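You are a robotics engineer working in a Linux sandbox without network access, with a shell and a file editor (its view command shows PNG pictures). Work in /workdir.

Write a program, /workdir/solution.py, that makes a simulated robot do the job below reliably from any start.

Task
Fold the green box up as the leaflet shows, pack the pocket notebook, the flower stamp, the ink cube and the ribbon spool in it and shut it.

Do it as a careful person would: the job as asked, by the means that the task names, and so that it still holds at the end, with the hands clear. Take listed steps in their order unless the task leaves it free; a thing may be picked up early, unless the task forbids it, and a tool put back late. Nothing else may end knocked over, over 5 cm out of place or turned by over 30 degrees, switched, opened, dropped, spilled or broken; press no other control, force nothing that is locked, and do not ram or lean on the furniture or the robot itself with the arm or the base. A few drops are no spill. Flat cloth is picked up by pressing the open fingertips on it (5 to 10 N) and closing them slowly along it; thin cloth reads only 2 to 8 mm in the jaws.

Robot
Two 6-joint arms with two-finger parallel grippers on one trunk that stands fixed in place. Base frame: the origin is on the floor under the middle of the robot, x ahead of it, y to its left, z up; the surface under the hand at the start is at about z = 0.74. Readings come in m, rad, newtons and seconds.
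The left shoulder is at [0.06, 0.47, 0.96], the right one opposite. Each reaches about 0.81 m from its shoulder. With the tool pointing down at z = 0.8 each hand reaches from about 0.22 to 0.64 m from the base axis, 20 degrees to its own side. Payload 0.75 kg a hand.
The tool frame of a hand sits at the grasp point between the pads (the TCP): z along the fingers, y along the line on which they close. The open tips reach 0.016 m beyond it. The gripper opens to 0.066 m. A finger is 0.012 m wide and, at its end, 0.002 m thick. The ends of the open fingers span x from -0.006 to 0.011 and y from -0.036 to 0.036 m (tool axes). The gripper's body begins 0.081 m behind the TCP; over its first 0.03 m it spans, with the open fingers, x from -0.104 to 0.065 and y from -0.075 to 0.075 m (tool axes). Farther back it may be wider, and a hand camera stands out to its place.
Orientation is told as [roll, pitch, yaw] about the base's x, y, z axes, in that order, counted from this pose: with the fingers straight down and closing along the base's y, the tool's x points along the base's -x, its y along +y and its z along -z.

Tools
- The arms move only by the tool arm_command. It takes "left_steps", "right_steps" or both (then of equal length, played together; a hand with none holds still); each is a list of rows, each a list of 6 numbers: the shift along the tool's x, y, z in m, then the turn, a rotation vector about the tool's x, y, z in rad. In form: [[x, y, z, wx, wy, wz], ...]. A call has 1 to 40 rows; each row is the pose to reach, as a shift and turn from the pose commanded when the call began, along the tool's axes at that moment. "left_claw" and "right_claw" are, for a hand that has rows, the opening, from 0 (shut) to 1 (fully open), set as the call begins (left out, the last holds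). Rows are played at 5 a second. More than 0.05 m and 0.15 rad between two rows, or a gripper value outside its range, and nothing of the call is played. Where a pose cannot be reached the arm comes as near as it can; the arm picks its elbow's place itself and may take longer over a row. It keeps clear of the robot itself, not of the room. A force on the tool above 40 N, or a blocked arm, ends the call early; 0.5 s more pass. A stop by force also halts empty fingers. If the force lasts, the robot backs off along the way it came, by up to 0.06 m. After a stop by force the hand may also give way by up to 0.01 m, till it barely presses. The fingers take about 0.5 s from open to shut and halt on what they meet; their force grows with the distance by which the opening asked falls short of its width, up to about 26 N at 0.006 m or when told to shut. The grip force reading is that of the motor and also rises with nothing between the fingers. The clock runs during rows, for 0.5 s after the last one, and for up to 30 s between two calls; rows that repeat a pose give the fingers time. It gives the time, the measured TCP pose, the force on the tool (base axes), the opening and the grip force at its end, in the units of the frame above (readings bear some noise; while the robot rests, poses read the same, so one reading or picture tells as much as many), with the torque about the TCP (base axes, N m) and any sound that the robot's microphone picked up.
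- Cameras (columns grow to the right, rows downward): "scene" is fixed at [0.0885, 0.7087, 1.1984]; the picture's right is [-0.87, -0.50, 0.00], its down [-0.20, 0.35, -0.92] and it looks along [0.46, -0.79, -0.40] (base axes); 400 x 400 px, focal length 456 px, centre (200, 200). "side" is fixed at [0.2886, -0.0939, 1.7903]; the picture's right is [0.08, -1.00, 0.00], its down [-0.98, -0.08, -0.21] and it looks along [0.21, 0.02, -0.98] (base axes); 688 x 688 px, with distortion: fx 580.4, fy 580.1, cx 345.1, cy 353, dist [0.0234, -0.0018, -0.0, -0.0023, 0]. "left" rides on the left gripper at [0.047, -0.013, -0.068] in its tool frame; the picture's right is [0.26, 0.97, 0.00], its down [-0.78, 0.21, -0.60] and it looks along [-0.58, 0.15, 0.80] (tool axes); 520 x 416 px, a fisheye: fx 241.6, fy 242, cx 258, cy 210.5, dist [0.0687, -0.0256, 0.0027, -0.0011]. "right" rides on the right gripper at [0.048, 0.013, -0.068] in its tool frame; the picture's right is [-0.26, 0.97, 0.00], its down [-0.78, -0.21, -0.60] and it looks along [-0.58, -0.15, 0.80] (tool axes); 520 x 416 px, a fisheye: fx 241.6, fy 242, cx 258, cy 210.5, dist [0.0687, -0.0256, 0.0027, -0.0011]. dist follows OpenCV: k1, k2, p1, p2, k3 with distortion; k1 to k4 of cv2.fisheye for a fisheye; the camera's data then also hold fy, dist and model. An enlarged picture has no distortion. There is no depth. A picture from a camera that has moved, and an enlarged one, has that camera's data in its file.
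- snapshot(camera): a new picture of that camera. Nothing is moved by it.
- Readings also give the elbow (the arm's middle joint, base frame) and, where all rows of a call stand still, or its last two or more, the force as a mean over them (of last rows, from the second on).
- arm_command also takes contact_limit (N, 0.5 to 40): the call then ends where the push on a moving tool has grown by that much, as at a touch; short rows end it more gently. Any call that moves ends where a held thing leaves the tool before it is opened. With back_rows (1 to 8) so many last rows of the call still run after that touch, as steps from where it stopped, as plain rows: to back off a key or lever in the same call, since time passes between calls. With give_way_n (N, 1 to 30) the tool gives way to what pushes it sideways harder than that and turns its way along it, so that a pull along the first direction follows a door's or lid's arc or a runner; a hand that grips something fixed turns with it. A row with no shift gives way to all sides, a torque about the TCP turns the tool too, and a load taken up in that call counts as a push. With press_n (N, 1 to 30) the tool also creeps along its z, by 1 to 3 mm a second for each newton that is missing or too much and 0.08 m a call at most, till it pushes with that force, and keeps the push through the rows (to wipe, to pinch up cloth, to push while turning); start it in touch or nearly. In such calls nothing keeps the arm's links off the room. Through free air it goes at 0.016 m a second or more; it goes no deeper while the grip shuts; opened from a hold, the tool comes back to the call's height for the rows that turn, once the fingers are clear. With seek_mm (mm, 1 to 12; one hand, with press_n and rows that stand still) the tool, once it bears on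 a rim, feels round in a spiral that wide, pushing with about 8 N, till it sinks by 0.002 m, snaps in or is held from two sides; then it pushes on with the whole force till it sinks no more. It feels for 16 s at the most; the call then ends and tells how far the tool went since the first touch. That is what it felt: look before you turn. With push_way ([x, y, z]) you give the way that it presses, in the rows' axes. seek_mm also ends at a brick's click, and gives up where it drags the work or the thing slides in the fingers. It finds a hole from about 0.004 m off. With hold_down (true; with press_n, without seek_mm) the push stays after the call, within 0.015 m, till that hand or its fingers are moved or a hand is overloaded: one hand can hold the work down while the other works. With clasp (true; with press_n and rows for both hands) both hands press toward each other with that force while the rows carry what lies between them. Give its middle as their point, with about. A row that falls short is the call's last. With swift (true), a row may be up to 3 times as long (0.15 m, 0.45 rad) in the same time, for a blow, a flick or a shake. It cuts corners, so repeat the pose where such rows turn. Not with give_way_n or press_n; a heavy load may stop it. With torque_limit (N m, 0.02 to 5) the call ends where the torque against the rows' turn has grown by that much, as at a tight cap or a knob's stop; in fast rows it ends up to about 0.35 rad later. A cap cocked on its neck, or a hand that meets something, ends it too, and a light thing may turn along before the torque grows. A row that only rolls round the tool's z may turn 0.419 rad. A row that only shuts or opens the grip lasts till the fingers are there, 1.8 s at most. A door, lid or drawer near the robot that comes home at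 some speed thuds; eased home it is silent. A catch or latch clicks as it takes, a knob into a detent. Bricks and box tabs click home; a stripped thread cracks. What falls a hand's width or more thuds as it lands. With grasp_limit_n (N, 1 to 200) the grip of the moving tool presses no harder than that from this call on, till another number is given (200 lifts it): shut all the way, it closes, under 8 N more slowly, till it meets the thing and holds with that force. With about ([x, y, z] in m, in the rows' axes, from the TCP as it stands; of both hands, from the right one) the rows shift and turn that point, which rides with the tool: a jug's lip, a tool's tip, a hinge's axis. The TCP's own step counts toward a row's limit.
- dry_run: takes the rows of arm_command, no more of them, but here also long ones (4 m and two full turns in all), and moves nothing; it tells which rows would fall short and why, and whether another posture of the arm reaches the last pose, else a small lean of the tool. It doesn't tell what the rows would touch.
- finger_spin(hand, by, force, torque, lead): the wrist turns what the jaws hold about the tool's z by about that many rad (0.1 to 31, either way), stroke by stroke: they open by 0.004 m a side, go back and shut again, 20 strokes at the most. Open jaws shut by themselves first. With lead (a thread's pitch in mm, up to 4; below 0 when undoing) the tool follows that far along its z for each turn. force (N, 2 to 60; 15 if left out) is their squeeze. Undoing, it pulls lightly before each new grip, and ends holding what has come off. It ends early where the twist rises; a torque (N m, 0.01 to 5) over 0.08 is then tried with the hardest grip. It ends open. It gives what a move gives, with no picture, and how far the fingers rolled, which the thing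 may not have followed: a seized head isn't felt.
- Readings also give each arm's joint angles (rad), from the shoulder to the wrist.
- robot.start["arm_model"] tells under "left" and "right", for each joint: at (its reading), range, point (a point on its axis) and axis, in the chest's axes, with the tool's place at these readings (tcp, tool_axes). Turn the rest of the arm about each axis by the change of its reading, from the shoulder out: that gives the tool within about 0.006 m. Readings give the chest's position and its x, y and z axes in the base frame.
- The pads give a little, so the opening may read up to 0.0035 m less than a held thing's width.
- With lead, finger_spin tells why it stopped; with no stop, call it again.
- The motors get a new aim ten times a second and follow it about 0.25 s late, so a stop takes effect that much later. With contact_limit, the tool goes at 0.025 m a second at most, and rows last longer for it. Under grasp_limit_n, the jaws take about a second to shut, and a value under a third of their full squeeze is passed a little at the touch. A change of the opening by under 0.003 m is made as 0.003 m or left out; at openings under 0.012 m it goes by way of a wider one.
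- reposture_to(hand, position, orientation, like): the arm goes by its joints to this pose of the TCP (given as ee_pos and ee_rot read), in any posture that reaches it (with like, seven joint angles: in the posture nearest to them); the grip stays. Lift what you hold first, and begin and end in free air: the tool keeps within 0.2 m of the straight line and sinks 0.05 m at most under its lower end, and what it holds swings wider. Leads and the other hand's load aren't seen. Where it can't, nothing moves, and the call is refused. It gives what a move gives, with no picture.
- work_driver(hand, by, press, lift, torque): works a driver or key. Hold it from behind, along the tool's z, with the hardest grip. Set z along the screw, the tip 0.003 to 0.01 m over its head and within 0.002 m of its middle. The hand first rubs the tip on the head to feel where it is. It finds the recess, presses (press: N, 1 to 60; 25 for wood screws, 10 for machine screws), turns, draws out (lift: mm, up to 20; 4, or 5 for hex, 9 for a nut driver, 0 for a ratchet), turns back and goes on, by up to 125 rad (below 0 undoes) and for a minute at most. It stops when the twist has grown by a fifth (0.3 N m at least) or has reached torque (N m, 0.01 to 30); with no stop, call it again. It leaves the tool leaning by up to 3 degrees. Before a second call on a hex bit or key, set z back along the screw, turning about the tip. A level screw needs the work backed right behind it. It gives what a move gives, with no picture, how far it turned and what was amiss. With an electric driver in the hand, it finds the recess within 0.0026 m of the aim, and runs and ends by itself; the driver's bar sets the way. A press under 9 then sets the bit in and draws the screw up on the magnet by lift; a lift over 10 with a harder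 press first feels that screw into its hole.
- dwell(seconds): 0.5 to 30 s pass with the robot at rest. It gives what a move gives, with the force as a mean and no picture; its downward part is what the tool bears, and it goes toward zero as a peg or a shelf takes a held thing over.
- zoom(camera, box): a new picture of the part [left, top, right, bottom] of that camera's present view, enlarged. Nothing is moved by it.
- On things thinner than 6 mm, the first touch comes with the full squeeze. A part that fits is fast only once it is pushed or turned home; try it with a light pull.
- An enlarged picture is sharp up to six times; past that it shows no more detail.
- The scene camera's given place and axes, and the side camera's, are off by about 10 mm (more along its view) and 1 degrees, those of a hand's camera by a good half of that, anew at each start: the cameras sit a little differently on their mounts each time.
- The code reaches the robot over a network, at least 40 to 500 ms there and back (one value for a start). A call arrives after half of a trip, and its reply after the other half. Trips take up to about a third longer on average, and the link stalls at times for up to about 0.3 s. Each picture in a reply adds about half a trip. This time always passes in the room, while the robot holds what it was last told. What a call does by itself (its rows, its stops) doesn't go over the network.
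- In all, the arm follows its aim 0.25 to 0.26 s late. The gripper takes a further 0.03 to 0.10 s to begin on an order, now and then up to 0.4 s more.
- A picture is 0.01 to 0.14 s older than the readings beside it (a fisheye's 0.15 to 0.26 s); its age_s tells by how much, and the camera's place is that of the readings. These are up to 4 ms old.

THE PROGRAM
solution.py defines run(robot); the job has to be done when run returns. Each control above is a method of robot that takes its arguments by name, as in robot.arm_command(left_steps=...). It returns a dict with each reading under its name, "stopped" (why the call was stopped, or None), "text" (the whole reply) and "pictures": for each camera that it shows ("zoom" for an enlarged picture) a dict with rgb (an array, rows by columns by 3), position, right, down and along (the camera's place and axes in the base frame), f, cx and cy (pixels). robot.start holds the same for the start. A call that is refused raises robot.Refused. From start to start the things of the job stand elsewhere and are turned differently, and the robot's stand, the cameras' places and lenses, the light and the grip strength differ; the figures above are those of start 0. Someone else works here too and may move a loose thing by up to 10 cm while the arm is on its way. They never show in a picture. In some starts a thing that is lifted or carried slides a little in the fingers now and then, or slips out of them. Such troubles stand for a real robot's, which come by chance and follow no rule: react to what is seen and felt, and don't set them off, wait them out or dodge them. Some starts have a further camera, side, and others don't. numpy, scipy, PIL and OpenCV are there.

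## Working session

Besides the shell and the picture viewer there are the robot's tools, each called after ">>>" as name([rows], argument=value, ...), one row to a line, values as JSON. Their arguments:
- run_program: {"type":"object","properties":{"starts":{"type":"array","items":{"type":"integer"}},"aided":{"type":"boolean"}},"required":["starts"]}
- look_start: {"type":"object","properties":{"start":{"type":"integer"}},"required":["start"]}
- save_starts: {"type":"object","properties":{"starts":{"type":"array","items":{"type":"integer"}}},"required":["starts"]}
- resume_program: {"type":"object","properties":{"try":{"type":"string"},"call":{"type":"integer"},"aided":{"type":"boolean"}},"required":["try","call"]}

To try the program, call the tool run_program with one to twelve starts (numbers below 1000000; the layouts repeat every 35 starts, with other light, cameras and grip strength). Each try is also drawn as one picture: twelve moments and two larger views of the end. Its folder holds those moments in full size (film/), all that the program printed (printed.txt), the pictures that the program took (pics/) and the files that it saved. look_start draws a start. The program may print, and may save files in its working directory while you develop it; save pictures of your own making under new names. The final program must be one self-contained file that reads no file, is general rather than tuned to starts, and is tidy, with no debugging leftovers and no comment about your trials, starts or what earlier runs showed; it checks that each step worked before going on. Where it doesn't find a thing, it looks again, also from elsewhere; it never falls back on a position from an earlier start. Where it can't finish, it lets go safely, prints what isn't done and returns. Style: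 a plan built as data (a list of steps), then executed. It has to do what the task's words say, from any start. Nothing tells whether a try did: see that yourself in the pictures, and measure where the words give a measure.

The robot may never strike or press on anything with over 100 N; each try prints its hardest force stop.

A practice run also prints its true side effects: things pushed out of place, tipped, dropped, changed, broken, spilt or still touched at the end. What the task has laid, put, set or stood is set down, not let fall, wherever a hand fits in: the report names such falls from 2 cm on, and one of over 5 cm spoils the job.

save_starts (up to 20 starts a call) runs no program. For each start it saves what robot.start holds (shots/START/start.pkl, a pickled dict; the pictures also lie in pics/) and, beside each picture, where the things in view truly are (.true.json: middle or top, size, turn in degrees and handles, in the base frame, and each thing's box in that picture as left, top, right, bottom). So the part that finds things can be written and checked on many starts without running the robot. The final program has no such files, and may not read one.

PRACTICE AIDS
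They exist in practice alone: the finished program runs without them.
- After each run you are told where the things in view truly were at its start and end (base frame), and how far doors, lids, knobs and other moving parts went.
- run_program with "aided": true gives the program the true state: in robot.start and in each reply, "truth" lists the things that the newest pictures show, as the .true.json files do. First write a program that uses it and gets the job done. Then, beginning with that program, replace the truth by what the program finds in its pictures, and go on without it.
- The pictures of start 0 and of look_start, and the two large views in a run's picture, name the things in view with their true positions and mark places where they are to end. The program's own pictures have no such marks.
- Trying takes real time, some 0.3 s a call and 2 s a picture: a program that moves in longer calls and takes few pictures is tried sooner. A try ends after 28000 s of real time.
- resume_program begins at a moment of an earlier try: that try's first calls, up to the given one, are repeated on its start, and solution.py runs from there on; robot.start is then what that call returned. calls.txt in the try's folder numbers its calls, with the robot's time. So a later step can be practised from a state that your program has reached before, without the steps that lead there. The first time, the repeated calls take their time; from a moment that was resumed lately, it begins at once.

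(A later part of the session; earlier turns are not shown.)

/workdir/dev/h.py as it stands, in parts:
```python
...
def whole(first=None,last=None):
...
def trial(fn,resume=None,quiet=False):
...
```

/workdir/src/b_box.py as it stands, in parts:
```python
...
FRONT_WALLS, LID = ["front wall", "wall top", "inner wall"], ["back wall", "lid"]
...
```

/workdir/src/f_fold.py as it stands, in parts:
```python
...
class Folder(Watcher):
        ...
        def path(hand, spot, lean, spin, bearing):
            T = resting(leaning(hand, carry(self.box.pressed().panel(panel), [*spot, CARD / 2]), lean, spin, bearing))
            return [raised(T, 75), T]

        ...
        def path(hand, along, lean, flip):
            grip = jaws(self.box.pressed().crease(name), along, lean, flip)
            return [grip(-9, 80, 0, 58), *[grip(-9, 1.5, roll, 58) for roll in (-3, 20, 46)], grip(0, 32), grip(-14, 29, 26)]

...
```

View /tmp/last.png

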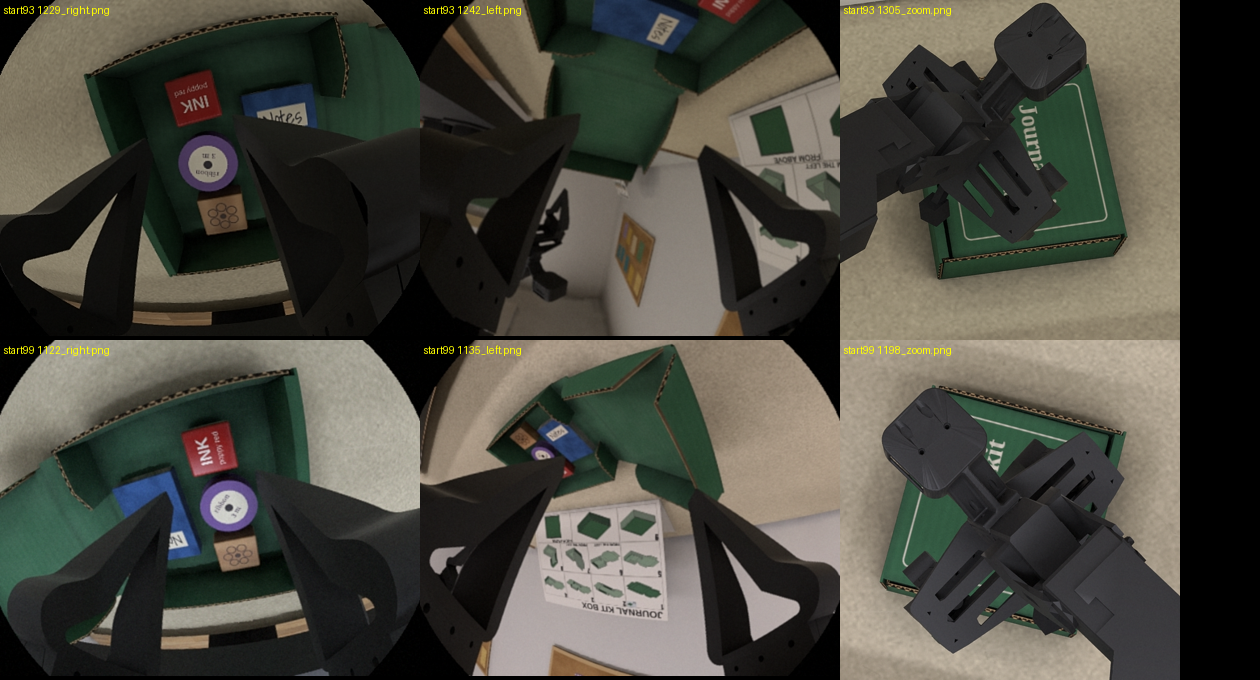

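```bash
cd /workdir && cat dev/h.py; cat dev/ev.py; ls runs | tail -40 | tr '\n' ' '
```

```text
import pickle,sys,os,traceback,time,glob,json
for _f in sorted(glob.glob('/workdir/src/[a-z]_*.py')): exec(compile(open(_f).read(),os.path.basename(_f),'exec'))
np.set_printoptions(precision=1,suppress=True,linewidth=200)
def short(n): return n if n=='lid' else ''.join(w[0] for w in n.split())
def fmt(x):
    if isinstance(x,Choice): return f'{x.hand.name[0]} {x.score:.2f} '+','.join(f'{k[:2]}={v}' for k,v in x.options.items())
    if isinstance(x,float): return f'{x:.1f}'
    return str(x)
def pl(T): return f'({T[0,3]:.0f},{T[1,3]:.0f},{heading(T):.1f})'
def truth_box(truth,box):
    ang={k.replace('green box ',''):t['now'] for k,t in truth.items() if 'now' in t}; b=truth.get('green box',{}); A=[];W=[]
    tb=box.folded(ang); tb.place=np.eye(4)
    if b: A.append([0,0,0.]); W.append(b['centre'])
    for n in ang:
        p=PANELS[n].parent
        while p in ang: p=PANELS[p].parent
        if p=='base' and 'ear' not in n and 'wing' not in n: A.append(tb.crease(n)[:3,3]); W.append(truth['green box '+n]['pivot'])
    place=None
    if len(A)>2:
        A=np.array(A)[:,:2]; W=np.array(W)[:,:2]*1e3; a=A-A.mean(0); w=W-W.mean(0); yaw=np.arctan2((a[:,0]*w[:,1]-a[:,1]*w[:,0]).sum(),(a*w).sum())
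        place=pose(np.r_[W.mean(0)-about(2,yaw)[:2,:2]@A.mean(0),741.4],about(2,yaw))
    return ang,place
def find_state(robot,resume):
    """resume: (run,call) or a list of such; the one whose readings match robot.start"""
    best=[]
    for run,call in ([resume] if isinstance(resume,tuple) else resume):
        for f in glob.glob(f'/workdir/runs/{run:03d}_start*/state_{call}.pkl'):
            S=pickle.load(open(f,'rb')); best.append((sum(np.abs(h.reading-tool_reading(robot.start,h.name)).sum() for h in S['hands']),f))
    return min(best)[1]
def steps_for(w): return [SURVEY]+plan(*('right','left')[::w.box.side() if w.box else 1])
PLAN=[SURVEY]+plan('right','left')
class Dev(Worker):
    n=0; gauge=np.eye(4); cap=3600
    def __init__(s,robot,resume=None):
        s.t0=time.time()
        if resume:
            f=find_state(robot,resume); print('resumed',f)
            vars(s).update(pickle.load(open(f,'rb'))); s.robot=robot; s.t0=time.time()
            for k in('aims','last_sense','tabs_home'): vars(s).setdefault(k,{})
            s.cameras=pickle.load(open(os.path.dirname(f)+'/cams.pkl','rb')); pickle.dump(s.cameras,open('cams.pkl','wb'))
            return
        super().__init__(robot); s.n=0; s.truth={}; s.fresh={}; s.clock=0; s.pics=0
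        pickle.dump(s.cameras,open('cams.pkl','wb'))
    def keep(s):
        pickle.dump({k:v for k,v in vars(s).items() if k not in('robot','cameras')},open(f'state_{s.n}.pkl','wb'))
    def call(s,control,**k):
        if s.clock>s.cap: raise RuntimeError('time cap')
        s.n+=1; r=super().call(control,**k); s.clock=r.get('clock',s.clock)
        if control in('zoom','snapshot'): s.pics+=1
        else: s.fresh={}
        for t in (r.get('truth') or []): s.truth[t['name']]=t; s.fresh[t['name']]=t
        if control not in('zoom','snapshot') and s.box is not None:
            fr=sys._getframe(1); st=[]
            while fr and len(st)<2:
                if fr.f_code.co_name not in('send','play','move','move_both','stay','wait','ease','call') and not fr.f_code.co_filename.endswith('h.py') or fr.f_code.co_filename=='e_watch.py': st.append(f'{fr.f_code.co_name}:{fr.f_lineno}')
                fr=fr.f_back
            B=inverse(s.box.place); o=f'{s.n} {s.clock:.0f}s {"<".join(st)}'
            for h in s.hands:
                T=B@h.at(); G=B@h.at(h.goal)
                if T[2,3]<200: o+=f' | {h.name[0]}{"*" if h.name+"_steps" in k else ""} {np.round(T[:3,3])} m{np.round(T[:3,3]-G[:3,3])} F{np.round(B[:3,:3]@h.force)} w{h.width:.0f} g{h.squeeze:.0f}'
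            open('trace.txt','a').write(re.sub(r' +',' ',o.replace('. ',' ').replace('.]',']').replace('-0 ','0 ').replace('-0]','0]')).replace('[ ','[')+'\n')
        STD=('clock','chest','head pan','stops so far')+tuple(h+k for h in ('left','right') for k in ('_ee_','_force','_wrist','_width','_gripper','_joint','_elbow',' joints allow'))
        ex=[l for l in r['text'].split('\n') if not l.startswith(STD) and 'mean force' not in l]
        if ex and control not in('zoom','snapshot'): print('  TEXT',s.n,' '.join(ex).replace('; the commanded pose is now the measured one','')[:150])
        return r
    def choose(s,c):
        print('  way',s.n,fmt(c[0])); return super().choose(c)
    def stamp(s): return f'[{s.n} p{s.pics} {s.clock:.0f}s real {time.time()-s.t0:.0f} cpu {time.process_time():.0f}]'
    def report(s,tag,names=()):
        ang,place=truth_box(s.fresh,s.box); e=''
        if place is not None and tag=='survey': s.gauge=s.box.place@inverse(place)
        if place is not None: d=apart(s.gauge@place,s.box.place); e=f'err({d[0]:.1f},{d[1]:.1f},{np.degrees(d[5]):.1f})'
        print(' ',tag,s.n,pl(s.box.place),e,' '.join(f'{short(k)}={v:.0f}'+(f'/{ang[k]:.0f}' if k in ang else '') for k,v in s.box.angle.items() if k in names or abs(v-ang.get(k,v))>2.5))
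    def read_box(s,views,names,*a):
        small=[{k:(v if k!='rgb' else (v*1.).astype(np.float16)) for k,v in vars(w).items() if k in('place','model','dist','focal','centre','rgb')} for w in views]
        pickle.dump((small,s.box.place,s.box.angle,list(names),a,truth_box(s.fresh,s.box)),open(f'look_{s.n}.pkl','wb'))
        try: super().read_box(views,names,*a)
        finally: s.report('look',names)
    def note_things(s,views,names,*a,**k):
        m=super().note_things(views,names,*a,**k); o=[]
        for n in names:
            if n in m: o.append(short(n)+' missing'); continue
            t=s.fresh.get(n) or s.truth.get(n); T=inverse(s.gauge)@s.things[n]
            o.append(short(n)+pl(T)+(f' err({T[0,3]-1e3*t["centre"][0]:.1f},{T[1,3]-1e3*t["centre"][1]:.1f},{wrap(heading(T)-t["yaw"],THINGS[n].period):.0f})' if t else ''))
        if len(views)==1: print('  things',s.n,' '.join(o))
        return m
    def where(s,hand,T=None,tag=''):
        T=s.box.place if T is None else T; print(f'  {tag} {hand.name[0]} tip',(inverse(T)@hand.at())[:3,3],'miss',s.miss(hand),'F',hand.force,f'w {hand.width:.1f} g {hand.squeeze}')
    probe=None
    def play(s,postures,*a,**k):
        try: super().play(postures,*a,**k)
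        finally:
            if s.probe: s.peek(postures)
    def peek(s,hands):
        s.picture('side' if 'side' in s.corrections else 'scene',np.concatenate([carry(s.box.panel(n),OUTLINE[n]) for n in s.probe])); s.pics-=1
        ang,place=truth_box(s.fresh,s.box); C=s.box.crease(s.probe[0]); o=f'   {s.n} '+(pl(s.gauge@place) if place is not None else '')+' '+' '.join(f'{short(k)}={ang[k]:.0f}' for k in s.probe if k in ang)
        for h in hands:
            T=inverse(C)@h.at(); G=inverse(C)@h.at(h.goal); o+=f' {h.name[0]} {np.round(T[:3,3])} miss{np.round(T[:3,3]-G[:3,3])} F{np.round(C[:3,:3].T@h.force)} w{h.width:.0f} g{h.squeeze:.0f}'
        print(o.replace('. ',' ').replace('.]',']').replace('  ',' '))
    def survey(s):
        super().survey(); s.fresh=s.truth; s.report('survey'); print('  table',s.table.min(0),'leaflet',pl(s.leaflet.frame),list(s.corrections),{short(k):pl(v) for k,v in s.things.items()})
    def perform(s,step):
        s.step=[x[:3] for x in steps_for(s)].index(step[:3]); s.keep(); print(f'#{s.step}',step.title,s.stamp(),flush=True); return super().perform(step)
    def slide(s,goal): print('  slide',pl(goal)); super().slide(goal)
    def put_aside(s,name): print('  aside',name); super().put_aside(name)
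def whole(first=None,last=None):
    def go(b):
        k=getattr(b,'step',0) if first is None else first
        if k==0:
            if b.carry_out([SURVEY]): print('GAVE UP survey'); return
            k=1
        P=steps_for(b)
        if last is None:
            left=b.carry_out(P[k:]); print('GAVE UP '+left[0].title if left else 'ALL DONE'); return
        for st in P[k:last]:
            if not b.perform(st): print('GAVE UP',st.title); break
        b.step+=1; b.let_go()
    return go
def trial(fn,resume=None,quiet=False):
    def run(robot):
        out=sys.stdout
        if quiet: sys.stdout=open('log.txt','w',buffering=1)
        b=Dev(robot,resume)
        try: fn(b)
        except Exception: traceback.print_exc(limit=-4,file=sys.stdout)
        b.keep(); print('end',b.stamp()); sys.stdout=out
    return run
def adopt(b):
    for h in b.hands:
        h.take(b.robot.start); h.reset(h.read,h.bearing(h.read))
import sys,re,glob
# dev/ev.py RUN_start CALL [before after]
d='/workdir/runs/'+sys.argv[1]; n=int(sys.argv[2]); a,b=(list(map(int,sys.argv[3:]))+[6,2][len(sys.argv)-3:])
for l in open(d+'/trace.txt'):
    if n-a<=int(l.split()[0])<=n+b: print(re.sub(r' g\d+','',l.strip())[:170])
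117_start62 117_start63 117_start64 117_start65 118_start101 118_start102 118_start103 118_start104 118_start70 118_start80 118_start82 118_start84 118_start89 118_start92 118_start94 118_start98 120_start105 120_start133 120_start71 120_start72 120_start73 120_start74 120_start75 120_start76 120_start77 120_start78 120_start79 120_start81 121_start83 121_start85 121_start86 121_start87 121_start88 121_start90 121_start91 121_start93 121_start95 121_start96 121_start97 121_start99 
```

```bash
cd /workdir && cat > solution.py <<'E'
import sys; sys.path.insert(0,'/workdir/dev')
from h import *
def go(b):
    whole(0,10)(b)
    b.probe=FRONT_WALLS
    whole(10,13)(b)
run=trial(go,None,True)
E
```

```text
(no output)
```

>>> run_program(starts=[86,87,96,85], aided=true)

```text
start 86: the program ran to its end; ended at 1343 s after 737 calls; force stops 0; side effects: none; picture: runs/122_start86/film.png
truly, at the start (base frame, m): green box middle [0.422, -0.018, 0.741], turned -30.0 degrees; pocket notebook middle [0.362, 0.28, 0.748], turned 135.0 degrees; green box inside top [0.423, -0.017, 0.743], turned -30.0 degrees; flower stamp middle [0.524, 0.361, 0.75], turned -163.0 degrees; ink cube middle [0.466, -0.474, 0.75], turned 38.0 degrees; ribbon spool middle [0.373, -0.315, 0.749], turned 37.0 degrees; green box inner wall middle [0.342, -0.156, 0.741], turned to 0.0 degrees (shut 90.0, open 0.0); green box wall top middle [0.356, -0.133, 0.741], turned to -0.0 degrees (shut 90.0, open 0.0); green box front wall middle [0.369, -0.109, 0.741], turned to -0.0 degrees (shut 90.0, open 0.0); green box right front ear middle [0.463, -0.166, 0.741], turned to -0.0 degrees (shut 90.0, open 0.0); green box left front ear middle [0.273, -0.056, 0.741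], turned to -0.0 degrees (shut 90.0, open 0.0); green box left back ear middle [0.379, 0.127, 0.741], turned to 0.0 degrees (shut 90.0, open 0.0); green box left side middle [0.326, 0.037, 0.741], turned to 0.0 degrees (shut 90.0, open 0.0); green box right side middle [0.517, -0.074, 0.741], turned to 0.0 degrees (shut 90.0, open 0.0); green box back wall middle [0.474, 0.073, 0.741], turned to -0.0 degrees (shut 90.0, open 0.0); green box left lid wing middle [0.439, 0.212, 0.741], turned to 0.0 degrees (shut 90.0, open 0.0)
truly, at the end (base frame, m): green box middle [0.406, -0.039, 0.742], turned 0.0 degrees; pocket notebook middle [0.378, 0.5, 0.748], turned -179.0 degrees; green box inside top [0.406, -0.037, 0.743], turned 0.0 degrees; flower stamp middle [0.524, 0.361, 0.75], turned -163.0 degrees; ink cube middle [0.466, -0.474, 0.75], turned 38.0 degrees; ribbon spool middle [0.373, -0.315, 0.749], turned 37.0 degrees
truly, parts that move: green box inner wall turns from 90 (shut) to 0 (open) degrees: 0 at the start, 0 to 131 on the way, 92.8 at the end; green box wall top turns from 90 (shut) to 0 (open) degrees: -0 at the start, -0.1 to 88.1 on the way, 86.3 at the end; green box front wall turns from 90 (shut) to 0 (open) degrees: -0 at the start, -0.2 to 90.7 on the way, 89.4 at the end; green box right front ear turns from 90 (shut) to 0 (open) degrees: -0 at the start, -76.5 to 146.2 on the way, 89.6 at the end; green box left front ear turns from 90 (shut) to 0 (open) degrees: -0 at the start, -69.2 to 145.9 on the way, 89.6 at the end; green box left back ear turns from 90 (shut) to 0 (open) degrees: 0 at the start, -69.2 to 154.9 on the way, 89.9 at the end; green box left side turns from 90 (shut) to 0 (open) degrees: 0 at the start, 0 to 157.8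 on the way, 89.1 at the end; green box right side turns from 90 (shut) to 0 (open) degrees: 0 at the start, 0 to 160.1 on the way, 91.6 at the end

start 87: the program ran to its end; ended at 1310 s after 670 calls; force stops 0; side effects: none; picture: runs/122_start87/film.png
truly, at the start (base frame, m): green box middle [0.366, 0.009, 0.741], turned -156.0 degrees; pocket notebook middle [0.381, 0.294, 0.748], turned 117.0 degrees; green box inside top [0.367, 0.007, 0.743], turned -156.0 degrees; flower stamp middle [0.279, 0.305, 0.75], turned 172.0 degrees; ink cube middle [0.563, -0.361, 0.75], turned -69.0 degrees; ribbon spool middle [0.325, -0.445, 0.749], turned 32.0 degrees; green box wall top middle [0.313, 0.13, 0.741], turned to -0.0 degrees (shut 90.0, open 0.0); green box inner wall middle [0.302, 0.154, 0.741], turned to 0.0 degrees (shut 90.0, open 0.0); green box front wall middle [0.324, 0.105, 0.741], turned to -0.0 degrees (shut 90.0, open 0.0); green box left front ear middle [0.423, 0.152, 0.741], turned to -0.0 degrees (shut 90.0, open 0.0); green box right front ear middle [0.222, 0.062, 0.741], turned to -0.0 degrees (shut 90.0, open 0.0); green box right back ear middle [0.308, -0.131, 0.741], turned to 0.0 degrees (shut 90.0, open 0.0); green box right lid wing middle [0.359, -0.222, 0.741], turned to 0.0 degrees (shut 90.0, open 0.0); green box left side middle [0.467, 0.054, 0.741], turned to 0.0 degrees (shut 90.0, open 0.0); green box right side middle [0.266, -0.036, 0.741], turned to 0.0 degrees (shut 90.0, open 0.0); green box back wall middle [0.409, -0.087, 0.741], turned to -0.0 degrees (shut 90.0, open 0.0)
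truly, at the end (base frame, m): green box middle [0.404, 0.074, 0.742], turned -179.0 degrees; pocket notebook middle [0.384, 0.501, 0.748], turned -180.0 degrees; green box inside top [0.404, 0.072, 0.743], turned -179.0 degrees; flower stamp middle [0.279, 0.305, 0.75], turned 172.0 degrees; ink cube middle [0.563, -0.361, 0.75], turned -69.0 degrees; ribbon spool middle [0.325, -0.445, 0.749], turned 32.0 degrees
truly, parts that move: green box wall top turns from 90 (shut) to 0 (open) degrees: -0 at the start, -0.1 to 87.3 on the way, 85.5 at the end; green box inner wall turns from 90 (shut) to 0 (open) degrees: 0 at the start, 0 to 129.4 on the way, 93.6 at the end; green box front wall turns from 90 (shut) to 0 (open) degrees: -0 at the start, -0.2 to 90.6 on the way, 89.4 at the end; green box left front ear turns from 90 (shut) to 0 (open) degrees: -0 at the start, -76.8 to 149.3 on the way, 89.6 at the end; green box right front ear turns from 90 (shut) to 0 (open) degrees: -0 at the start, -72.3 to 145.5 on the way, 89.6 at the end; green box right back ear turns from 90 (shut) to 0 (open) degrees: 0 at the start, -72.3 to 153.6 on the way, 85.9 at the end; green box right lid wing turns from 90 (shut) to 0 (open) degrees: 0 at the start, 0 to 0.2 on the way, 0.2 at the end; green box left side turns from 90 (shut) to 0 (open) degrees: 0 at the start, 0 to 160.2 on the way, 90.4 at the end

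start 96: the program ran to its end; ended at 1311 s after 704 calls; force stops 0; side effects: none; picture: runs/122_start96/film.png
truly, at the start (base frame, m): green box middle [0.435, 0.084, 0.741], turned -25.0 degrees; pocket notebook middle [0.297, 0.479, 0.748], turned 120.0 degrees; green box inside top [0.436, 0.085, 0.743], turned -25.0 degrees; flower stamp middle [0.438, 0.458, 0.75], turned 112.0 degrees; ink cube middle [0.431, -0.285, 0.75], turned 144.0 degrees; ribbon spool middle [0.356, -0.242, 0.749], turned 104.0 degrees; green box left lid wing middle [0.432, 0.315, 0.741], turned to 0.0 degrees (shut 90.0, open 0.0); green box lid flap middle [0.562, 0.356, 0.741], turned to 0.0 degrees (shut 90.0, open 0.0); green box lid middle [0.522, 0.27, 0.741], turned to 0.0 degrees (shut 90.0, open 0.0); green box inner wall middle [0.368, -0.06, 0.741], turned to 0.0 degrees (shut 90.0, open 0.0); green box wall top middle [0.379, -0.036, 0.741], turned to -0.0 degrees (shut 90.0, open 0.0); green box front wall middle [0.39, -0.012, 0.741], turned to -0.0 degrees (shut 90.0, open 0.0); green box left back ear middle [0.379, 0.225, 0.741], turned to 0.0 degrees (shut 90.0, open 0.0); green box back wall middle [0.479, 0.179, 0.741], turned to -0.0 degrees (shut 90.0, open 0.0); green box left front ear middle [0.29, 0.033, 0.741], turned to -0.0 degrees (shut 90.0, open 0.0); green box right lid wing middle [0.614, 0.23, 0.741], turned to 0.0 degrees (shut 90.0, open 0.0)
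truly, at the end (base frame, m): green box middle [0.423, -0.077, 0.742], turned 3.0 degrees; pocket notebook middle [0.297, 0.479, 0.748], turned 120.0 degrees; green box inside top [0.423, -0.075, 0.743], turned 3.0 degrees; flower stamp middle [0.438, 0.458, 0.75], turned 112.0 degrees; ink cube middle [0.391, -0.502, 0.75], turned 90.0 degrees; ribbon spool middle [0.487, -0.501, 0.749], turned 68.0 degrees
truly, parts that move: green box left lid wing turns from 90 (shut) to 0 (open) degrees: 0 at the start, 0 to 0.2 on the way, 0.1 at the end; green box lid flap turns from 90 (shut) to 0 (open) degrees: 0 at the start, -0.1 to 0 on the way, 0 at the end; green box lid turns from 90 (shut) to 0 (open) degrees: 0 at the start, -0.2 to 0.1 on the way, 0.1 at the end; green box inner wall turns from 90 (shut) to 0 (open) degrees: 0 at the start, 0 to 129.1 on the way, 92 at the end; green box wall top turns from 90 (shut) to 0 (open) degrees: -0 at the start, -0.4 to 88.9 on the way, 87.2 at the end; green box front wall turns from 90 (shut) to 0 (open) degrees: -0 at the start, -0.2 to 90.6 on the way, 89.4 at the end; green box left back ear turns from 90 (shut) to 0 (open) degrees: 0 at the start, -72.2 to 155.5 on the way, 91.2 at the end; green box back wall turns from 90 (shut) to 0 (open) degrees: -0 at the start, -1.1 to 1.3 on the way, -0.1 at the end

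start 85: the program ran to its end; ended at 1631 s after 901 calls; force stops 0; side effects: none; picture: runs/122_start85/film.png
truly, at the start (base frame, m): green box middle [0.481, 0.023, 0.741], turned -15.0 degrees; pocket notebook middle [0.452, 0.424, 0.748], turned -33.0 degrees; green box inside top [0.482, 0.025, 0.743], turned -15.0 degrees; flower stamp middle [0.37, 0.271, 0.75], turned 34.0 degrees; ink cube middle [0.451, -0.376, 0.75], turned 180.0 degrees; ribbon spool middle [0.606, -0.302, 0.749], turned 69.0 degrees; green box left back ear middle [0.401, 0.152, 0.741], turned to 0.0 degrees (shut 90.0, open 0.0); green box left lid wing middle [0.437, 0.25, 0.741], turned to 0.0 degrees (shut 90.0, open 0.0); green box left side middle [0.375, 0.051, 0.741], turned to 0.0 degrees (shut 90.0, open 0.0); green box back wall middle [0.508, 0.125, 0.741], turned to -0.0 degrees (shut 90.0, open 0.0); green box lid middle [0.533, 0.222, 0.741], turned to 0.0 degrees (shut 90.0, open 0.0); green box left front ear middle [0.348, -0.053, 0.741], turned to -0.0 degrees (shut 90.0, open 0.0); green box lid flap middle [0.557, 0.314, 0.741], turned to 0.0 degrees (shut 90.0, open 0.0); green box right back ear middle [0.614, 0.097, 0.741], turned to 0.0 degrees (shut 90.0, open 0.0); green box right lid wing middle [0.631, 0.2, 0.741], turned to 0.0 degrees (shut 90.0, open 0.0); green box inner wall middle [0.441, -0.13, 0.741], turned to 0.0 degrees (shut 90.0, open 0.0)
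truly, at the end (base frame, m): green box middle [0.412, -0.074, 0.742], turned 2.0 degrees; pocket notebook middle [0.452, 0.424, 0.748], turned -33.0 degrees; green box inside top [0.412, -0.072, 0.743], turned 2.0 degrees; flower stamp middle [0.377, 0.503, 0.75], turned 90.0 degrees; ink cube middle [0.451, -0.376, 0.75], turned 180.0 degrees; ribbon spool middle [0.606, -0.302, 0.749], turned 69.0 degrees
truly, parts that move: green box left back ear turns from 90 (shut) to 0 (open) degrees: 0 at the start, -58.4 to 153.3 on the way, 91.4 at the end; green box left lid wing turns from 90 (shut) to 0 (open) degrees: 0 at the start, 0 to 0.7 on the way, 0.4 at the end; green box left side turns from 90 (shut) to 0 (open) degrees: 0 at the start, -0.5 to 154.6 on the way, 91.5 at the end; green box back wall turns from 90 (shut) to 0 (open) degrees: -0 at the start, -2.2 to 1.5 on the way, -0.1 at the end; green box lid turns from 90 (shut) to 0 (open) degrees: 0 at the start, -0.3 to 0.1 on the way, 0 at the end; green box left front ear turns from 90 (shut) to 0 (open) degrees: -0 at the start, -58.4 to 144.6 on the way, 89.6 at the end; green box lid flap turns from 90 (shut) to 0 (open) degrees: 0 at the start, -0.1 to 0 on the way, -0 at the end; green box right back ear turns from 90 (shut) to 0 (open) degrees: 0 at the start, -75.8 to 156.1 on the way, 90.2 at the end
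```

```bash
cd /workdir && for s in 86 85; do echo == $s; awk '/^#10/,0' runs/122_start$s/log.txt | grep -v "way\|TEXT" | cut -c1-130 | sed 's/miss\[[^]]*\]//; s/ g[0-9]*$//' | awk 'NR%1==0' | head -150 | awk '{k=$3" "$4" "$5; if (k!=p || /^#|While|look/) print; p=k}'; done
```

```text
== 86
#10 lift the front wall [480 p113 982s real 800 cpu 180]
  483 (410,-53,-0.6) fw=0 wt=-0 iw=0 r [ 2 66 81]  F[0 0 4] w66
  499 (410,-53,-0.6) fw=-0 wt=0 iw=0 r [ 1 74 0]  F[-2 -2 14] w66
  501 (410,-53,-0.6) fw=-0 wt=1 iw=0 r [ 1 74 -0]  F[ 0 -1 24] w66
  505 (409,-53,-0.6) fw=-0 wt=15 iw=30 r [ 1 65 16]  F[10 13 24] w53
  507 (409,-50,-0.8) fw=-0 wt=2 iw=11 r [ 1 60 16]  F[ 6 12 11] w39
  look 516 (406,-48,-1.1) err(-0.8,-0.1,0.0) wt=-1/2 iw=12/11
  518 (407,-48,-1.1) fw=-0 wt=2 iw=11 r [ 1 72 8]  F[-1 -1 4] w63
  530 (407,-48,-1.1) fw=-0 wt=12 iw=44 r [ 0 64 16]  F[ 8 12 25] w50
  532 (408,-46,-1.3) fw=-0 wt=10 iw=54 r [ 0 63 18]  F[ 9 14 18] w44
  534 (406,-39,-1.1) fw=0 wt=2 iw=26 r [ 2 60 24]  F[-4 -4 -6] w39
  536 (406,-38,-1.1) fw=-0 wt=2 iw=26 r [ 1 62 50]  F[-10 -12 -5] w65
  look 541 (406,-38,-1.2) err(-0.6,0.4,-0.0) wt=-1/2 iw=28/26
  543 (406,-38,-1.1) fw=-0 wt=2 iw=26 r [ 1 77 71]  F[-6 -5 -3] w65
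  look 555 (406,-38,-1.2) err(-0.0,0.4,-0.0) fw=2/-0 wt=-2/2 iw=28/26
#11 raise the front wall [555 p126 1089s real 943 cpu 219]
  557 (406,-38,-1.1) fw=-0 wt=2 r [ 5 441 380]  F[-1 -0 -6] w65
  560 (407,-38,-1.2) fw=-0 wt=2 l [ 31 -126  76]  F[ 8 -11  0] w0
  566 (407,-38,-1.1) fw=-0 l [ 31 -126  7]  F[-2 2 2] w0
  568 (407,-38,-1.1) fw=0 l [ 32 -128  1]  F[ 1 -2 7] w0
  574 (407,-39,-1.2) fw=0 wt=2 iw=26 r [ 7 94 89]  F[-1 -1 3] w50
  587 (407,-39,-1.1) fw=23 wt=9 iw=38 r [ 4 47 73]  F[-0 2 -8] w51
  589 (407,-39,-1.2) fw=56 wt=10 iw=42 r [ 4  4 101]  F[9 6 4] w50
  591 (407,-39,-1.1) fw=90 wt=10 iw=43 r [ 2 -46 97]  F[9 7 4] w50
  593 (407,-39,-1.1) fw=89 wt=13 iw=53 r [ 5 -45 86]  F[9 4 6] w49
  595 (407,-39,-1.1) fw=82 wt=15 iw=105 r [ 5 -43 58]  F[10 6 5] w50
  597 (407,-39,-1.1) fw=83 wt=13 iw=110 r [ 5 -43 56]  F[-12 -9 -0] w50
  599 (407,-39,-1.1) fw=84 wt=12 iw=111 r [ 5 -43 56]  F[10 6 6] w50
  601 (407,-39,-1.1) fw=83 wt=12 iw=111 r [ 5 -43 56]  F[ 2 -0 -1] w50
  604 (407,-39,-1.1) fw=46 wt=4 iw=64 r [ 5 -47 104]  F[-12 -7 -5] w50
  look 620 (407,-37,-1.3) err(0.3,0.6,-0.2) lfe=84/87 lbe=93/90 fw=46/46 wt=3/4 iw=65/64
#12 lock the inner wall [620 p133 1164s real 1086 cpu 267]
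  622 (406,-38,-1.0) fw=46 wt=4 iw=64 r [ 5 442 381]  F[-1 0 -5] w66
  625 (406,-38,-1.2) fw=46 iw=64 l [ -36 -145  80]  F[-0 2 4] w0
  631 (407,-38,-1.2) fw=46 l [ -36 -146  8]  F[ 6 -7 5] w0
  641 (408,-38,-1.2) fw=46 wt=4 iw=64 r [-41 52 91]  F[6 2 2] w66
  650 (408,-38,-1.1) fw=90 wt=4 iw=64 r [-41 -12 65]  F[2 6 3] w66
  658 (408,-38,-0.9) fw=90 wt=6 iw=75 r [-42 -17 48]  F[ 8 8 -1] w49
  660 (409,-38,-1.0) fw=90 wt=8 iw=95 r [-41 -18 38]  F[10 10 4] w44
  662 (409,-38,-1.0) fw=90 wt=10 iw=106 r [-41 -16 33]  F[10 11 6] w38
  665 (409,-38,-0.8) fw=88 wt=9 iw=123 r [-40 -13 27]  F[3 5 6] w33
  667 (408,-38,-0.8) fw=90 wt=13 iw=131 r [-40 -11 24]  F[11 10 6] w25
  669 (409,-38,-0.7) fw=90 wt=23 iw=129 r [-40 -9 22]  F[13 10 11] w21
  671 (409,-38,-0.7) fw=90 wt=28 iw=129 r [-40 -8 21]  F[12 8 7] w19
  673 (409,-38,-0.6) fw=91 wt=54 iw=124 r [-40 -3 18]  F[ 1 -0 9] w9
  675 (409,-38,-0.6) fw=91 wt=58 iw=121 r [-40 -3 17]  F[-1 -2 10] w8
  678 (409,-38,-0.8) fw=91 wt=59 iw=120 l [ -38 -142  5]  F[1 0 4] w0
  682 (409,-38,-0.8) fw=90 wt=60 iw=120 r [-40 -2 17]  F[11 9 5] w9
  691 (409,-38,-0.2) fw=90 wt=60 iw=119 l [41 12 51]  F[ 7 -10  9] w0
  695 (409,-39,-0.1) fw=90 wt=61 iw=119 l [41 13 51]  F[ 1 -2 19] w0
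  697 (409,-39,-0.1) fw=90 wt=63 iw=117 l [41 13 51]  F[ 2 -4 23] w0
  699 (409,-39,-0.1) fw=90 wt=68 iw=112 l [40 13 50]  F[ 5 -7 30] w0
  701 (409,-39,-0.1) fw=90 wt=70 iw=110 l [40 13 50]  F[ 4 -6 33] w0
  703 (409,-39,-0.1) fw=90 wt=71 iw=110 l [40 13 50]  F[ 3 -6 36] w0
  706 (409,-39,0.0) fw=90 wt=88 iw=92 l [40 13 49]  F[ 3 -6 4] w0
  710 (409,-39,0.0) fw=89 wt=86 iw=93 r [-41 -2 15]  F[-4 -2 1] w24
  look 725 (409,-38,-0.1) err(0.2,1.2,-0.1) rbe=87/85 fw=88/89 wt=87/86 iw=96/93
  727 (409,-39,0.0) fw=89 wt=86 iw=93 l [ 63 -145 178]  F[ 1 -1 0] w66
  736  r [ 20 439 382]  F[-0 -0 -5] w66
end [737 p140 1343s real 1251 cpu 282]
== 85
#10 lift the front wall [576 p131 1143s real 1001 cpu 229]
  578 (410,-78,-0.3) fw=0 wt=0 iw=0 r [ 2 67 80]  F[-1 -1 4] w66
  586 (410,-78,-0.3) fw=-0 wt=0 iw=0 r [ 1 72 1]  F[-1 -1 6] w66
  590 (410,-78,-0.3) fw=-0 wt=1 iw=0 r [ 1 72 0]  F[-3 -2 28] w66
  594 (410,-79,-0.3) fw=-0 wt=23 iw=21 r [ 2 62 17]  F[ 8 10 26] w55
  596 (410,-78,-0.3) fw=-0 wt=22 iw=32 r [ 2 63 20]  F[ 8 13 18] w47
  598 (410,-76,-0.3) fw=-0 wt=8 iw=12 r [ 1 61 26]  F[ 2 2 -4] w41
  look 605 (410,-76,-0.1) err(-1.1,0.4,0.2) wt=-0/8 iw=20/12
  607 (411,-76,-0.2) fw=-0 wt=8 iw=12 r [ 1 71 70]  F[-8 -5 -3] w66
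  look 619 (410,-76,-0.1) err(-0.5,-0.3,0.2) fw=1/-0 wt=3/8 iw=15/12
#11 raise the front wall [619 p141 1184s real 1113 cpu 274]
  621 (411,-76,-0.3) fw=-0 r [ 25 398 382]  F[ 0 -0 -6] w66
  624 (411,-76,-0.3) fw=-0 l [  0 -144  76]  F[ 9 -12  0] w0
  630 (411,-76,-0.2) l [  1 -145  7]  F[-0 1 4] w0
  632 (411,-76,-0.2) l [  2 -145  2]  F[ 1 -3 6] w0
  638 (411,-76,-0.2) fw=-0 wt=8 iw=12 r [ 1 94 87]  F[-2 0 4] w51
  651 (411,-76,-0.2) fw=16 wt=18 iw=23 r [-0 51 70]  F[ 0 2 -8] w52
  653 (411,-76,-0.2) fw=55 wt=20 iw=24 r [-1 6 99]  F[-0 2 -6] w51
  655 (411,-76,-0.2) fw=90 wt=18 iw=23 r [ -1 -44 101]  F[5 7 4] w51
  657 (411,-76,-0.2) fw=90 wt=22 iw=28 r [ 1 -46 88]  F[7 5 8] w51
  659 (411,-76,-0.2) fw=84 wt=76 iw=34 r [ 1 -49 56]  F[5 1 6] w50
  661 (411,-76,-0.3) fw=83 wt=77 iw=34 r [ 2 -48 56]  F[-4 -7 8] w50
  663 (411,-76,-0.3) fw=83 wt=79 iw=35 r [ 2 -47 55]  F[-4 -8 8] w50
  665 (411,-76,-0.3) fw=83 wt=80 iw=36 r [ 2 -47 54]  F[-1 -8 9] w49
  668 (410,-76,-0.2) fw=48 wt=48 iw=19 r [ 1 -43 107]  F[-9 -5 -5] w51
  672 (410,-76,-0.1) fw=47 wt=48 iw=19 l [  2 -145  2]  F[ 7 -9 8] w0
  look 684 (410,-77,-0.1) err(0.0,-0.8,-0.1) ls=76/90 lfe=91/87 lbe=107/89 fw=53/47 wt=19/48 iw=43/19
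#12 lock the inner wall [684 p148 1283s real 1250 cpu 323]
  686 (410,-76,-0.0) fw=47 wt=48 iw=19 r [ 26 398 382]  F[-0 -1 -4] w66
  689 (410,-76,0.0) fw=47 iw=19 l [ -36 -145  77]  F[-1 2 3] w0
  695 (410,-76,0.0) fw=47 l [ -36 -145  7]  F[ 4 -7 4] w0
  703 (411,-77,-0.1) fw=47 wt=48 iw=19 r [-39 50 94]  F[8 3 2] w66
  708 (411,-77,-0.2) fw=90 wt=48 iw=19 r [-41 -14 66]  F[2 4 5] w66
  716 (411,-76,0.1) fw=90 wt=57 iw=20 r [-42 -20 47]  F[-2 3 -6] w49
  718 (411,-76,0.1) fw=90 wt=74 iw=26 r [-39 -20 38]  F[9 7 5] w44
  721 (411,-76,0.1) fw=90 wt=87 iw=29 r [-39 -18 32]  F[6 6 6] w38
  723 (411,-76,0.2) fw=90 wt=97 iw=33 r [-39 -16 27]  F[4 5 6] w31
  725 (411,-76,0.4) fw=88 wt=97 iw=52 r [-37 -12 22]  F[10 7 6] w25
  727 (412,-76,0.3) fw=89 wt=97 iw=62 r [-37 -10 21]  F[11 8 8] w19
  731 (412,-76,0.3) fw=89 wt=96 iw=63 r [-37 -10 21]  F[ 4 2 12] w19
  733 (412,-76,0.3) fw=89 wt=78 iw=90 r [-38 -7 22]  F[-12 -9 -7] w14
  735 (412,-76,0.3) fw=90 wt=70 iw=106 r [-38 -7 22]  F[-12 -8 -8] w12
  737 (412,-76,0.6) fw=89 wt=66 iw=106 r [-38 -7 24]  F[ -8 -6 -10] w14
  739 (412,-76,0.7) fw=89 wt=59 iw=106 r [-38 -8 24]  F[-11 -7 -6] w17
  741 (412,-76,0.7) fw=89 wt=71 iw=102 r [-38 -6 22]  F[ 9 6 14] w12
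  744 (412,-76,0.7) fw=89 wt=70 iw=104 l [ -37 -145  2]  F[ 5 -9 6] w0
  746 (412,-76,0.7) fw=90 wt=70 iw=105 l [ -35 -147  73]  F[-0 0 -6] w0
  751 (412,-76,0.6) fw=90 wt=70 iw=106 l [ 43  9 106]  F[ 4 -9 4] w0
  769 (413,-77,1.0) fw=90 wt=70 iw=107 l [41 9 51]  F[ 2 -3 3] w0
  look 788 (412,-77,0.8) err(-1.0,-0.1,-0.2) ls=70/90 lfe=96/90 lbe=-18/91 fw=91/90 wt=54/70 iw=104/107
  790 (413,-77,0.9) fw=90 wt=70 iw=107 r [ 34 396 381]  F[-2 -1 -4] w66
  807 (413,-77,1.0) fw=90 wt=70 iw=106 l [ -38 -128  4]  F[-2 1 11] w0
  840 (414,-76,1.9) fw=90 wt=70 iw=110 r [-36 -6 16]  F[11 6 8] w8
  852 (414,-76,1.7) fw=90 wt=71 iw=110 l [ 42  8 108]  F[ 0 -1 2] w0
  855 (414,-76,1.7) fw=90 wt=71 iw=109 l [41 9 62]  F[ 5 -7 5] w0
  863 (415,-77,2.1) fw=90 wt=72 iw=108 l [40 9 51]  F[ 0 -4 24] w0
  865 (415,-77,1.9) fw=90 wt=86 iw=95 l [40 8 49]  F[ 1 -4 28] w0
  867 (415,-77,1.9) fw=90 wt=89 iw=92 l [40 8 49]  F[ 3 -5 33] w0
  870 (415,-78,1.9) fw=90 wt=90 iw=91 l [39 9 49]  F[ 4 -8 4] w0
  874 (415,-78,1.9) fw=89 wt=88 iw=91 r [-39 -2 15]  F[-1 -2 0] w24
  look 889 (415,-77,1.9) err(-0.4,0.2,-0.0) ls=66/92 lfe=117/90 lbe=-18/91 fw=90/89 wt=85/88 iw=50/91
  891 (415,-78,1.9) fw=89 wt=88 iw=91 l [ 48 -145 176]  F[ 1 -0 0] w66
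  900  r [ 46 395 382]  F[-1 0 -4] w66
end [901 p162 1631s real 1625 cpu 416]
```

```bash
cd /workdir && for d in runs/117_start6[2345]; do echo == $d; awk '/^#12/,0' $d/log.txt | grep "^#\|look" | grep -o "^#[0-9]* [a-z ]*\|wt=[0-9/]*" | tr '\n' ' '; echo; done
```

```text
== runs/117_start62
#12 lock the inner wall  wt= wt=93/89 #13 fold the back wall up  wt=93/88 #14 lay the lid back on the table  wt=93/88 #15 lift the right lid wing  wt=93/88 #16 fold the right lid wing  wt=93/88 #17 lift the left lid wing  wt=93/88 #18 fold the left lid wing  wt=93/88 #19 lift the lid flap  wt=93/88 #20 fold the lid flap  wt=93/88 #21 raise the lid again  wt=93/86 #22 pack the pocket notebook  wt=93/86 wt=93/86 #23 pack the ribbon spool  wt=93/86 #24 pack the flower stamp  wt=93/86 wt=93/86 #25 pack the ink cube  wt=93/86 #26 shut the lid  wt=93/86 wt=93/86 
== runs/117_start63
#12 lock the inner wall  wt=90/86 #13 fold the back wall up  wt=90/84 #14 lay the lid back on the table  wt=90/84 #15 lift the right lid wing  wt=90/84 #16 fold the right lid wing  wt=90/84 #17 lift the left lid wing  wt=90/84 #18 fold the left lid wing  wt=90/84 #19 lift the lid flap  wt=90/84 #20 fold the lid flap  wt=90/84 #21 raise the lid again  wt=90/82 #22 pack the pocket notebook  wt=90/82 wt=89/82 #23 pack the ribbon spool  wt=89/82 #24 pack the flower stamp  wt=89/82 wt=89/82 wt=89/82 wt=89/82 wt=89/82 wt=89/82 
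== runs/117_start64
#12 lock the inner wall  wt=108/80 #13 fold the back wall up  wt=108/78 #14 lay the lid back on the table  wt=108/78 #15 lift the right lid wing  wt=108/77 #16 fold the right lid wing  wt=108/77 #17 lift the left lid wing  wt=108/77 #18 fold the left lid wing  wt=108/77 #19 lift the lid flap  wt=108/77 #20 fold the lid flap  wt=108/77 #21 raise the lid again  wt=108/75 #22 pack the pocket notebook  wt=108/75 wt=108/75 #23 pack the ribbon spool  wt=108/75 #24 pack the flower stamp  wt=108/75 wt=108/75 wt=108/75 #25 pack the ink cube  wt=108/75 #26 shut the lid  wt=108/75 wt=108/75 wt=108/75 
== runs/117_start65
#12 lock the inner wall  wt=96/86 #13 fold the back wall up  wt=96/83 #14 lay the lid back on the table  wt=96/83 #15 lift the right lid wing  wt=96/83 #16 fold the right lid wing  wt=95/83 #17 lift the left lid wing  wt=107/83 #18 fold the left lid wing  wt=107/83 #19 lift the lid flap  wt=107/83 #20 fold the lid flap  wt=107/83 #21 raise the lid again  wt=107/80 #22 pack the pocket notebook  wt=107/80 wt=107/80 #23 pack the ribbon spool  wt=107/80 #24 pack the flower stamp  wt=107/80 wt=107/80 #25 pack the ink cube  wt=107/80 wt=107/80 #26 shut the lid  wt=107/80 wt=107/80 
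```

```bash
cd /workdir && awk '/^#12/,0' runs/122_start85/log.txt | cut -c1-150 | sed -n '28,62p'; grep -n "click" runs/122_start8*/log.txt | cut -c1-200
```

```text
  739 (412,-76,0.7) fw=89 wt=59 iw=106 r [-38 -8 24] miss[ 2 -5 4] F[-11 -7 -6] w17 g28
  741 (412,-76,0.7) fw=89 wt=71 iw=102 r [-38 -6 22] miss[ 2 -3 1] F[ 9 6 14] w12 g20
  744 (412,-76,0.7) fw=89 wt=70 iw=104 l [ -37 -145  2] miss[-1 -1 -1] F[ 5 -9 6] w0 g22
  746 (412,-76,0.7) fw=90 wt=70 iw=105 l [ -35 -147  73] miss[ 1 -3 -6] F[-0 0 -6] w0 g22
  748 (412,-76,0.7) fw=90 wt=70 iw=105 r [-38 -6 20] miss[ 3 -3 0] F[4 2 9] w11 g8
  way 748 l 0.66 bo=53,le=65,sw=5,fl=1
  751 (412,-76,0.6) fw=90 wt=70 iw=106 l [ 43  9 106] miss[ 1 -0 -4] F[ 4 -9 4] w0 g22
  754 (412,-76,0.6) fw=90 wt=70 iw=106 l [41 9 62] miss[-1 -0 -0] F[ 5 -7 5] w0 g22
  756 (412,-76,0.6) fw=90 wt=70 iw=106 l [41 8 51] miss[-0 -1 1] F[ 5 -9 9] w0 g22
  758 (412,-76,0.6) fw=90 wt=70 iw=106 l [41 8 51] miss[-0 -1 1] F[ 4 -6 13] w0 g22
  760 (412,-76,0.6) fw=90 wt=70 iw=106 l [41 8 51] miss[-0 -1 1] F[ 3 -8 21] w0 g22
  762 (412,-76,0.6) fw=90 wt=70 iw=106 l [41 8 51] miss[-0 -1 1] F[-0 -2 24] w0 g21
  764 (412,-76,0.6) fw=90 wt=70 iw=106 l [41 8 51] miss[-0 -1 1] F[ 4 -10 30] w0 g22
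  766 (412,-77,0.6) fw=90 wt=70 iw=106 l [41 9 51] miss[-0 -0 1] F[ 3 -6 34] w0 g22
  769 (413,-77,1.0) fw=90 wt=70 iw=107 l [41 9 51] miss[-1 1 0] F[ 2 -3 3] w0 g23
  771 (413,-77,1.0) fw=90 wt=70 iw=107 l [41 7 98] miss[-0 -2 -2] F[-7 9 -8] w0 g22
  773 (413,-77,1.0) fw=90 wt=70 iw=107 r [-40 -3 17] miss[ 0 -0 -3] F[-5 -3 1] w24 g0
  775 (413,-77,1.0) fw=90 wt=70 iw=107 r [-40 -3 17] miss[ 1 -0 -3] F[-4 -3 1] w24 g0
  777 (413,-77,1.0) fw=90 wt=70 iw=107 r [-39 -3 92] miss[ 1 -0 -3] F[-2 -0 -6] w24 g0
  779 (413,-77,1.0) fw=90 wt=70 iw=107 r [ 49 40 194] miss[ 0 1 -3] F[1 0 3] w66 g0
  783 (413,-77,1.0) fw=90 wt=70 iw=107 l [ 47 -145 171] miss[ 1 -2 -3] F[-6 10 -1] w66 g0
  look 788 (412,-77,0.8) err(-1.0,-0.1,-0.2) ls=70/90 lfe=96/90 lbe=-18/91 fw=91/90 wt=54/70 iw=104/107
  way 788 r 0.88 le=-15,fl=0
  790 (413,-77,0.9) fw=90 wt=70 iw=107 r [ 34 396 381] miss[-1 -1 -3] F[-2 -1 -4] w66 g0
  way 791 l 0.88 sp=(36, 45),le=30,sp=90,be=30
  793 (413,-77,1.0) fw=90 wt=70 iw=107 l [ -36 -128  77] miss[-0 -2 -1] F[ 7 -11  1] w0 g20
  799 (413,-77,1.0) fw=90 wt=70 iw=107 l [ -35 -130  6] miss[ 1 -4 -2] F[ 6 -9 3] w0 g20
  801 (413,-77,1.0) fw=90 wt=70 iw=107 l [ -37 -125  9] miss[-1 2 1] F[ 2 -2 3] w0 g20
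  803 (413,-77,1.0) fw=90 wt=70 iw=107 l [ -37 -126  9] miss[-1 0 1] F[ 3 -6 2] w0 g20
  805 (413,-77,1.0) fw=90 wt=70 iw=107 l [ -37 -127  5] miss[-1 -0 2] F[ 5 -7 7] w0 g20
  807 (413,-77,1.0) fw=90 wt=70 iw=106 l [ -38 -128  4] miss[-2 -1 1] F[-2 1 11] w0 g20
  809 (413,-77,1.0) fw=90 wt=70 iw=106 l [ -38 -129  2] miss[-2 -3 -1] F[ 0 -5 18] w0 g20
  811 (413,-77,1.0) fw=90 wt=70 iw=106 r [-39 31 107] miss[1 0 1] F[9 3 2] w66 g0
  814 (413,-77,1.0) fw=90 wt=70 iw=106 r [-39 -15 62] miss[ 1 -0 1] F[9 4 4] w66 g0
  816 (413,-77,1.0) fw=90 wt=70 iw=106 r [-41 -15 61] miss[-0 -1 -0] F[9 3 4] w66 g0
runs/122_start85/log.txt:195:  TEXT 864 heard: click, click
runs/122_start86/log.txt:158:  TEXT 704 heard: click, click
runs/122_start87/log.txt:135:  TEXT 635 heard: click, click
```

```bash
cd /workdir && for d in runs/120_start*; do echo -n "$d: "; grep "^#26\|^#12\|^#13" $d/log.txt | sed 's/ p[0-9]* .*//; s/ [a-z ]* \[/:/' | tr '\n' ' '; awk '/^#11/,/^#12/' $d/log.txt | grep look | tail -1 | grep -o "wt=[-0-9/]* iw=[-0-9/]*"; done
```

```text
runs/120_start105: #12:521 #13:582 #26:1166 wt=8 iw=61
runs/120_start133: #12:511 #13:572 #26:1085 wt=12 iw=60
runs/120_start71: #12:623 #13:686 #26:1225 wt=15 iw=57
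runs/120_start72: #12:522 #13:581 #26:1069 wt=11 iw=59
runs/120_start73: #12:532 #13:599 #26:1101 wt=8 iw=52
runs/120_start74: #12:542 #13:685 #26:1192 wt=10 iw=62
runs/120_start75: #12:497 #13:558 #26:1018 wt=9 iw=61
runs/120_start76: #12:520 #13:580 #26:1083 wt=10 iw=59
runs/120_start77: #12:489 #13:550 #26:1093 wt=13 iw=58
runs/120_start78: #12:552 #13:619 #26:1147 wt=5 iw=55
runs/120_start79: #12:617 #13:676 #26:1155 wt=12 iw=62
runs/120_start81: #12:580 #13:722 #26:1254 wt=8 iw=57
```

```bash
cd /workdir && for d in runs/120_start* runs/122_start* runs/117_start*; do echo -n "$d: "; grep "seat_inner" $d/trace.txt | sed 's/.*\(seat_inner_wall:[0-9]*\).*[lr]\* [^|]* w\([0-9]*\) g.*/\2/; s/.*seat_inner.*/./' | tr '\n' ' '; echo; done; for s in 83 85 86 87 88 90 91 93 95 96 97 99; do :; done; head -3 runs/121_start86/calls.txt
```

```text
runs/120_start105: 10 8 . 
runs/120_start133: 10 8 . 
runs/120_start71: 8 . 
runs/120_start72: 10 8 . 
runs/120_start73: 15 12 14 16 8 . 
runs/120_start74: 8 . 8 . 
runs/120_start75: 8 . 
runs/120_start76: 8 . 
runs/120_start77: 8 . 
runs/120_start78: 13 11 8 . 
runs/120_start79: 8 . 
runs/120_start81: 14 12 14 16 12 . 8 . 
runs/122_start85: 14 12 14 17 12 . 8 . 
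runs/122_start86: 8 . 
runs/122_start87: 8 . 
runs/122_start96: 8 . 
runs/117_start45: 10 8 . 
runs/117_start49: 
runs/117_start52: 18 17 17 17 18 . 16 15 16 17 16 . 9 9 . 
runs/117_start55: 8 . 
runs/117_start56: 10 8 . 
runs/117_start58: 8 . 
runs/117_start60: 13 11 8 . 
runs/117_start61: 8 . 
runs/117_start62: 18 17 16 17 16 . 12 12 14 17 10 . 
runs/117_start63: 8 . 
runs/117_start64: 8 . 
runs/117_start65: 8 . 
1 0.9 s reposture_to
2 1.7 s reposture_to
3 6.0 s arm_command
```

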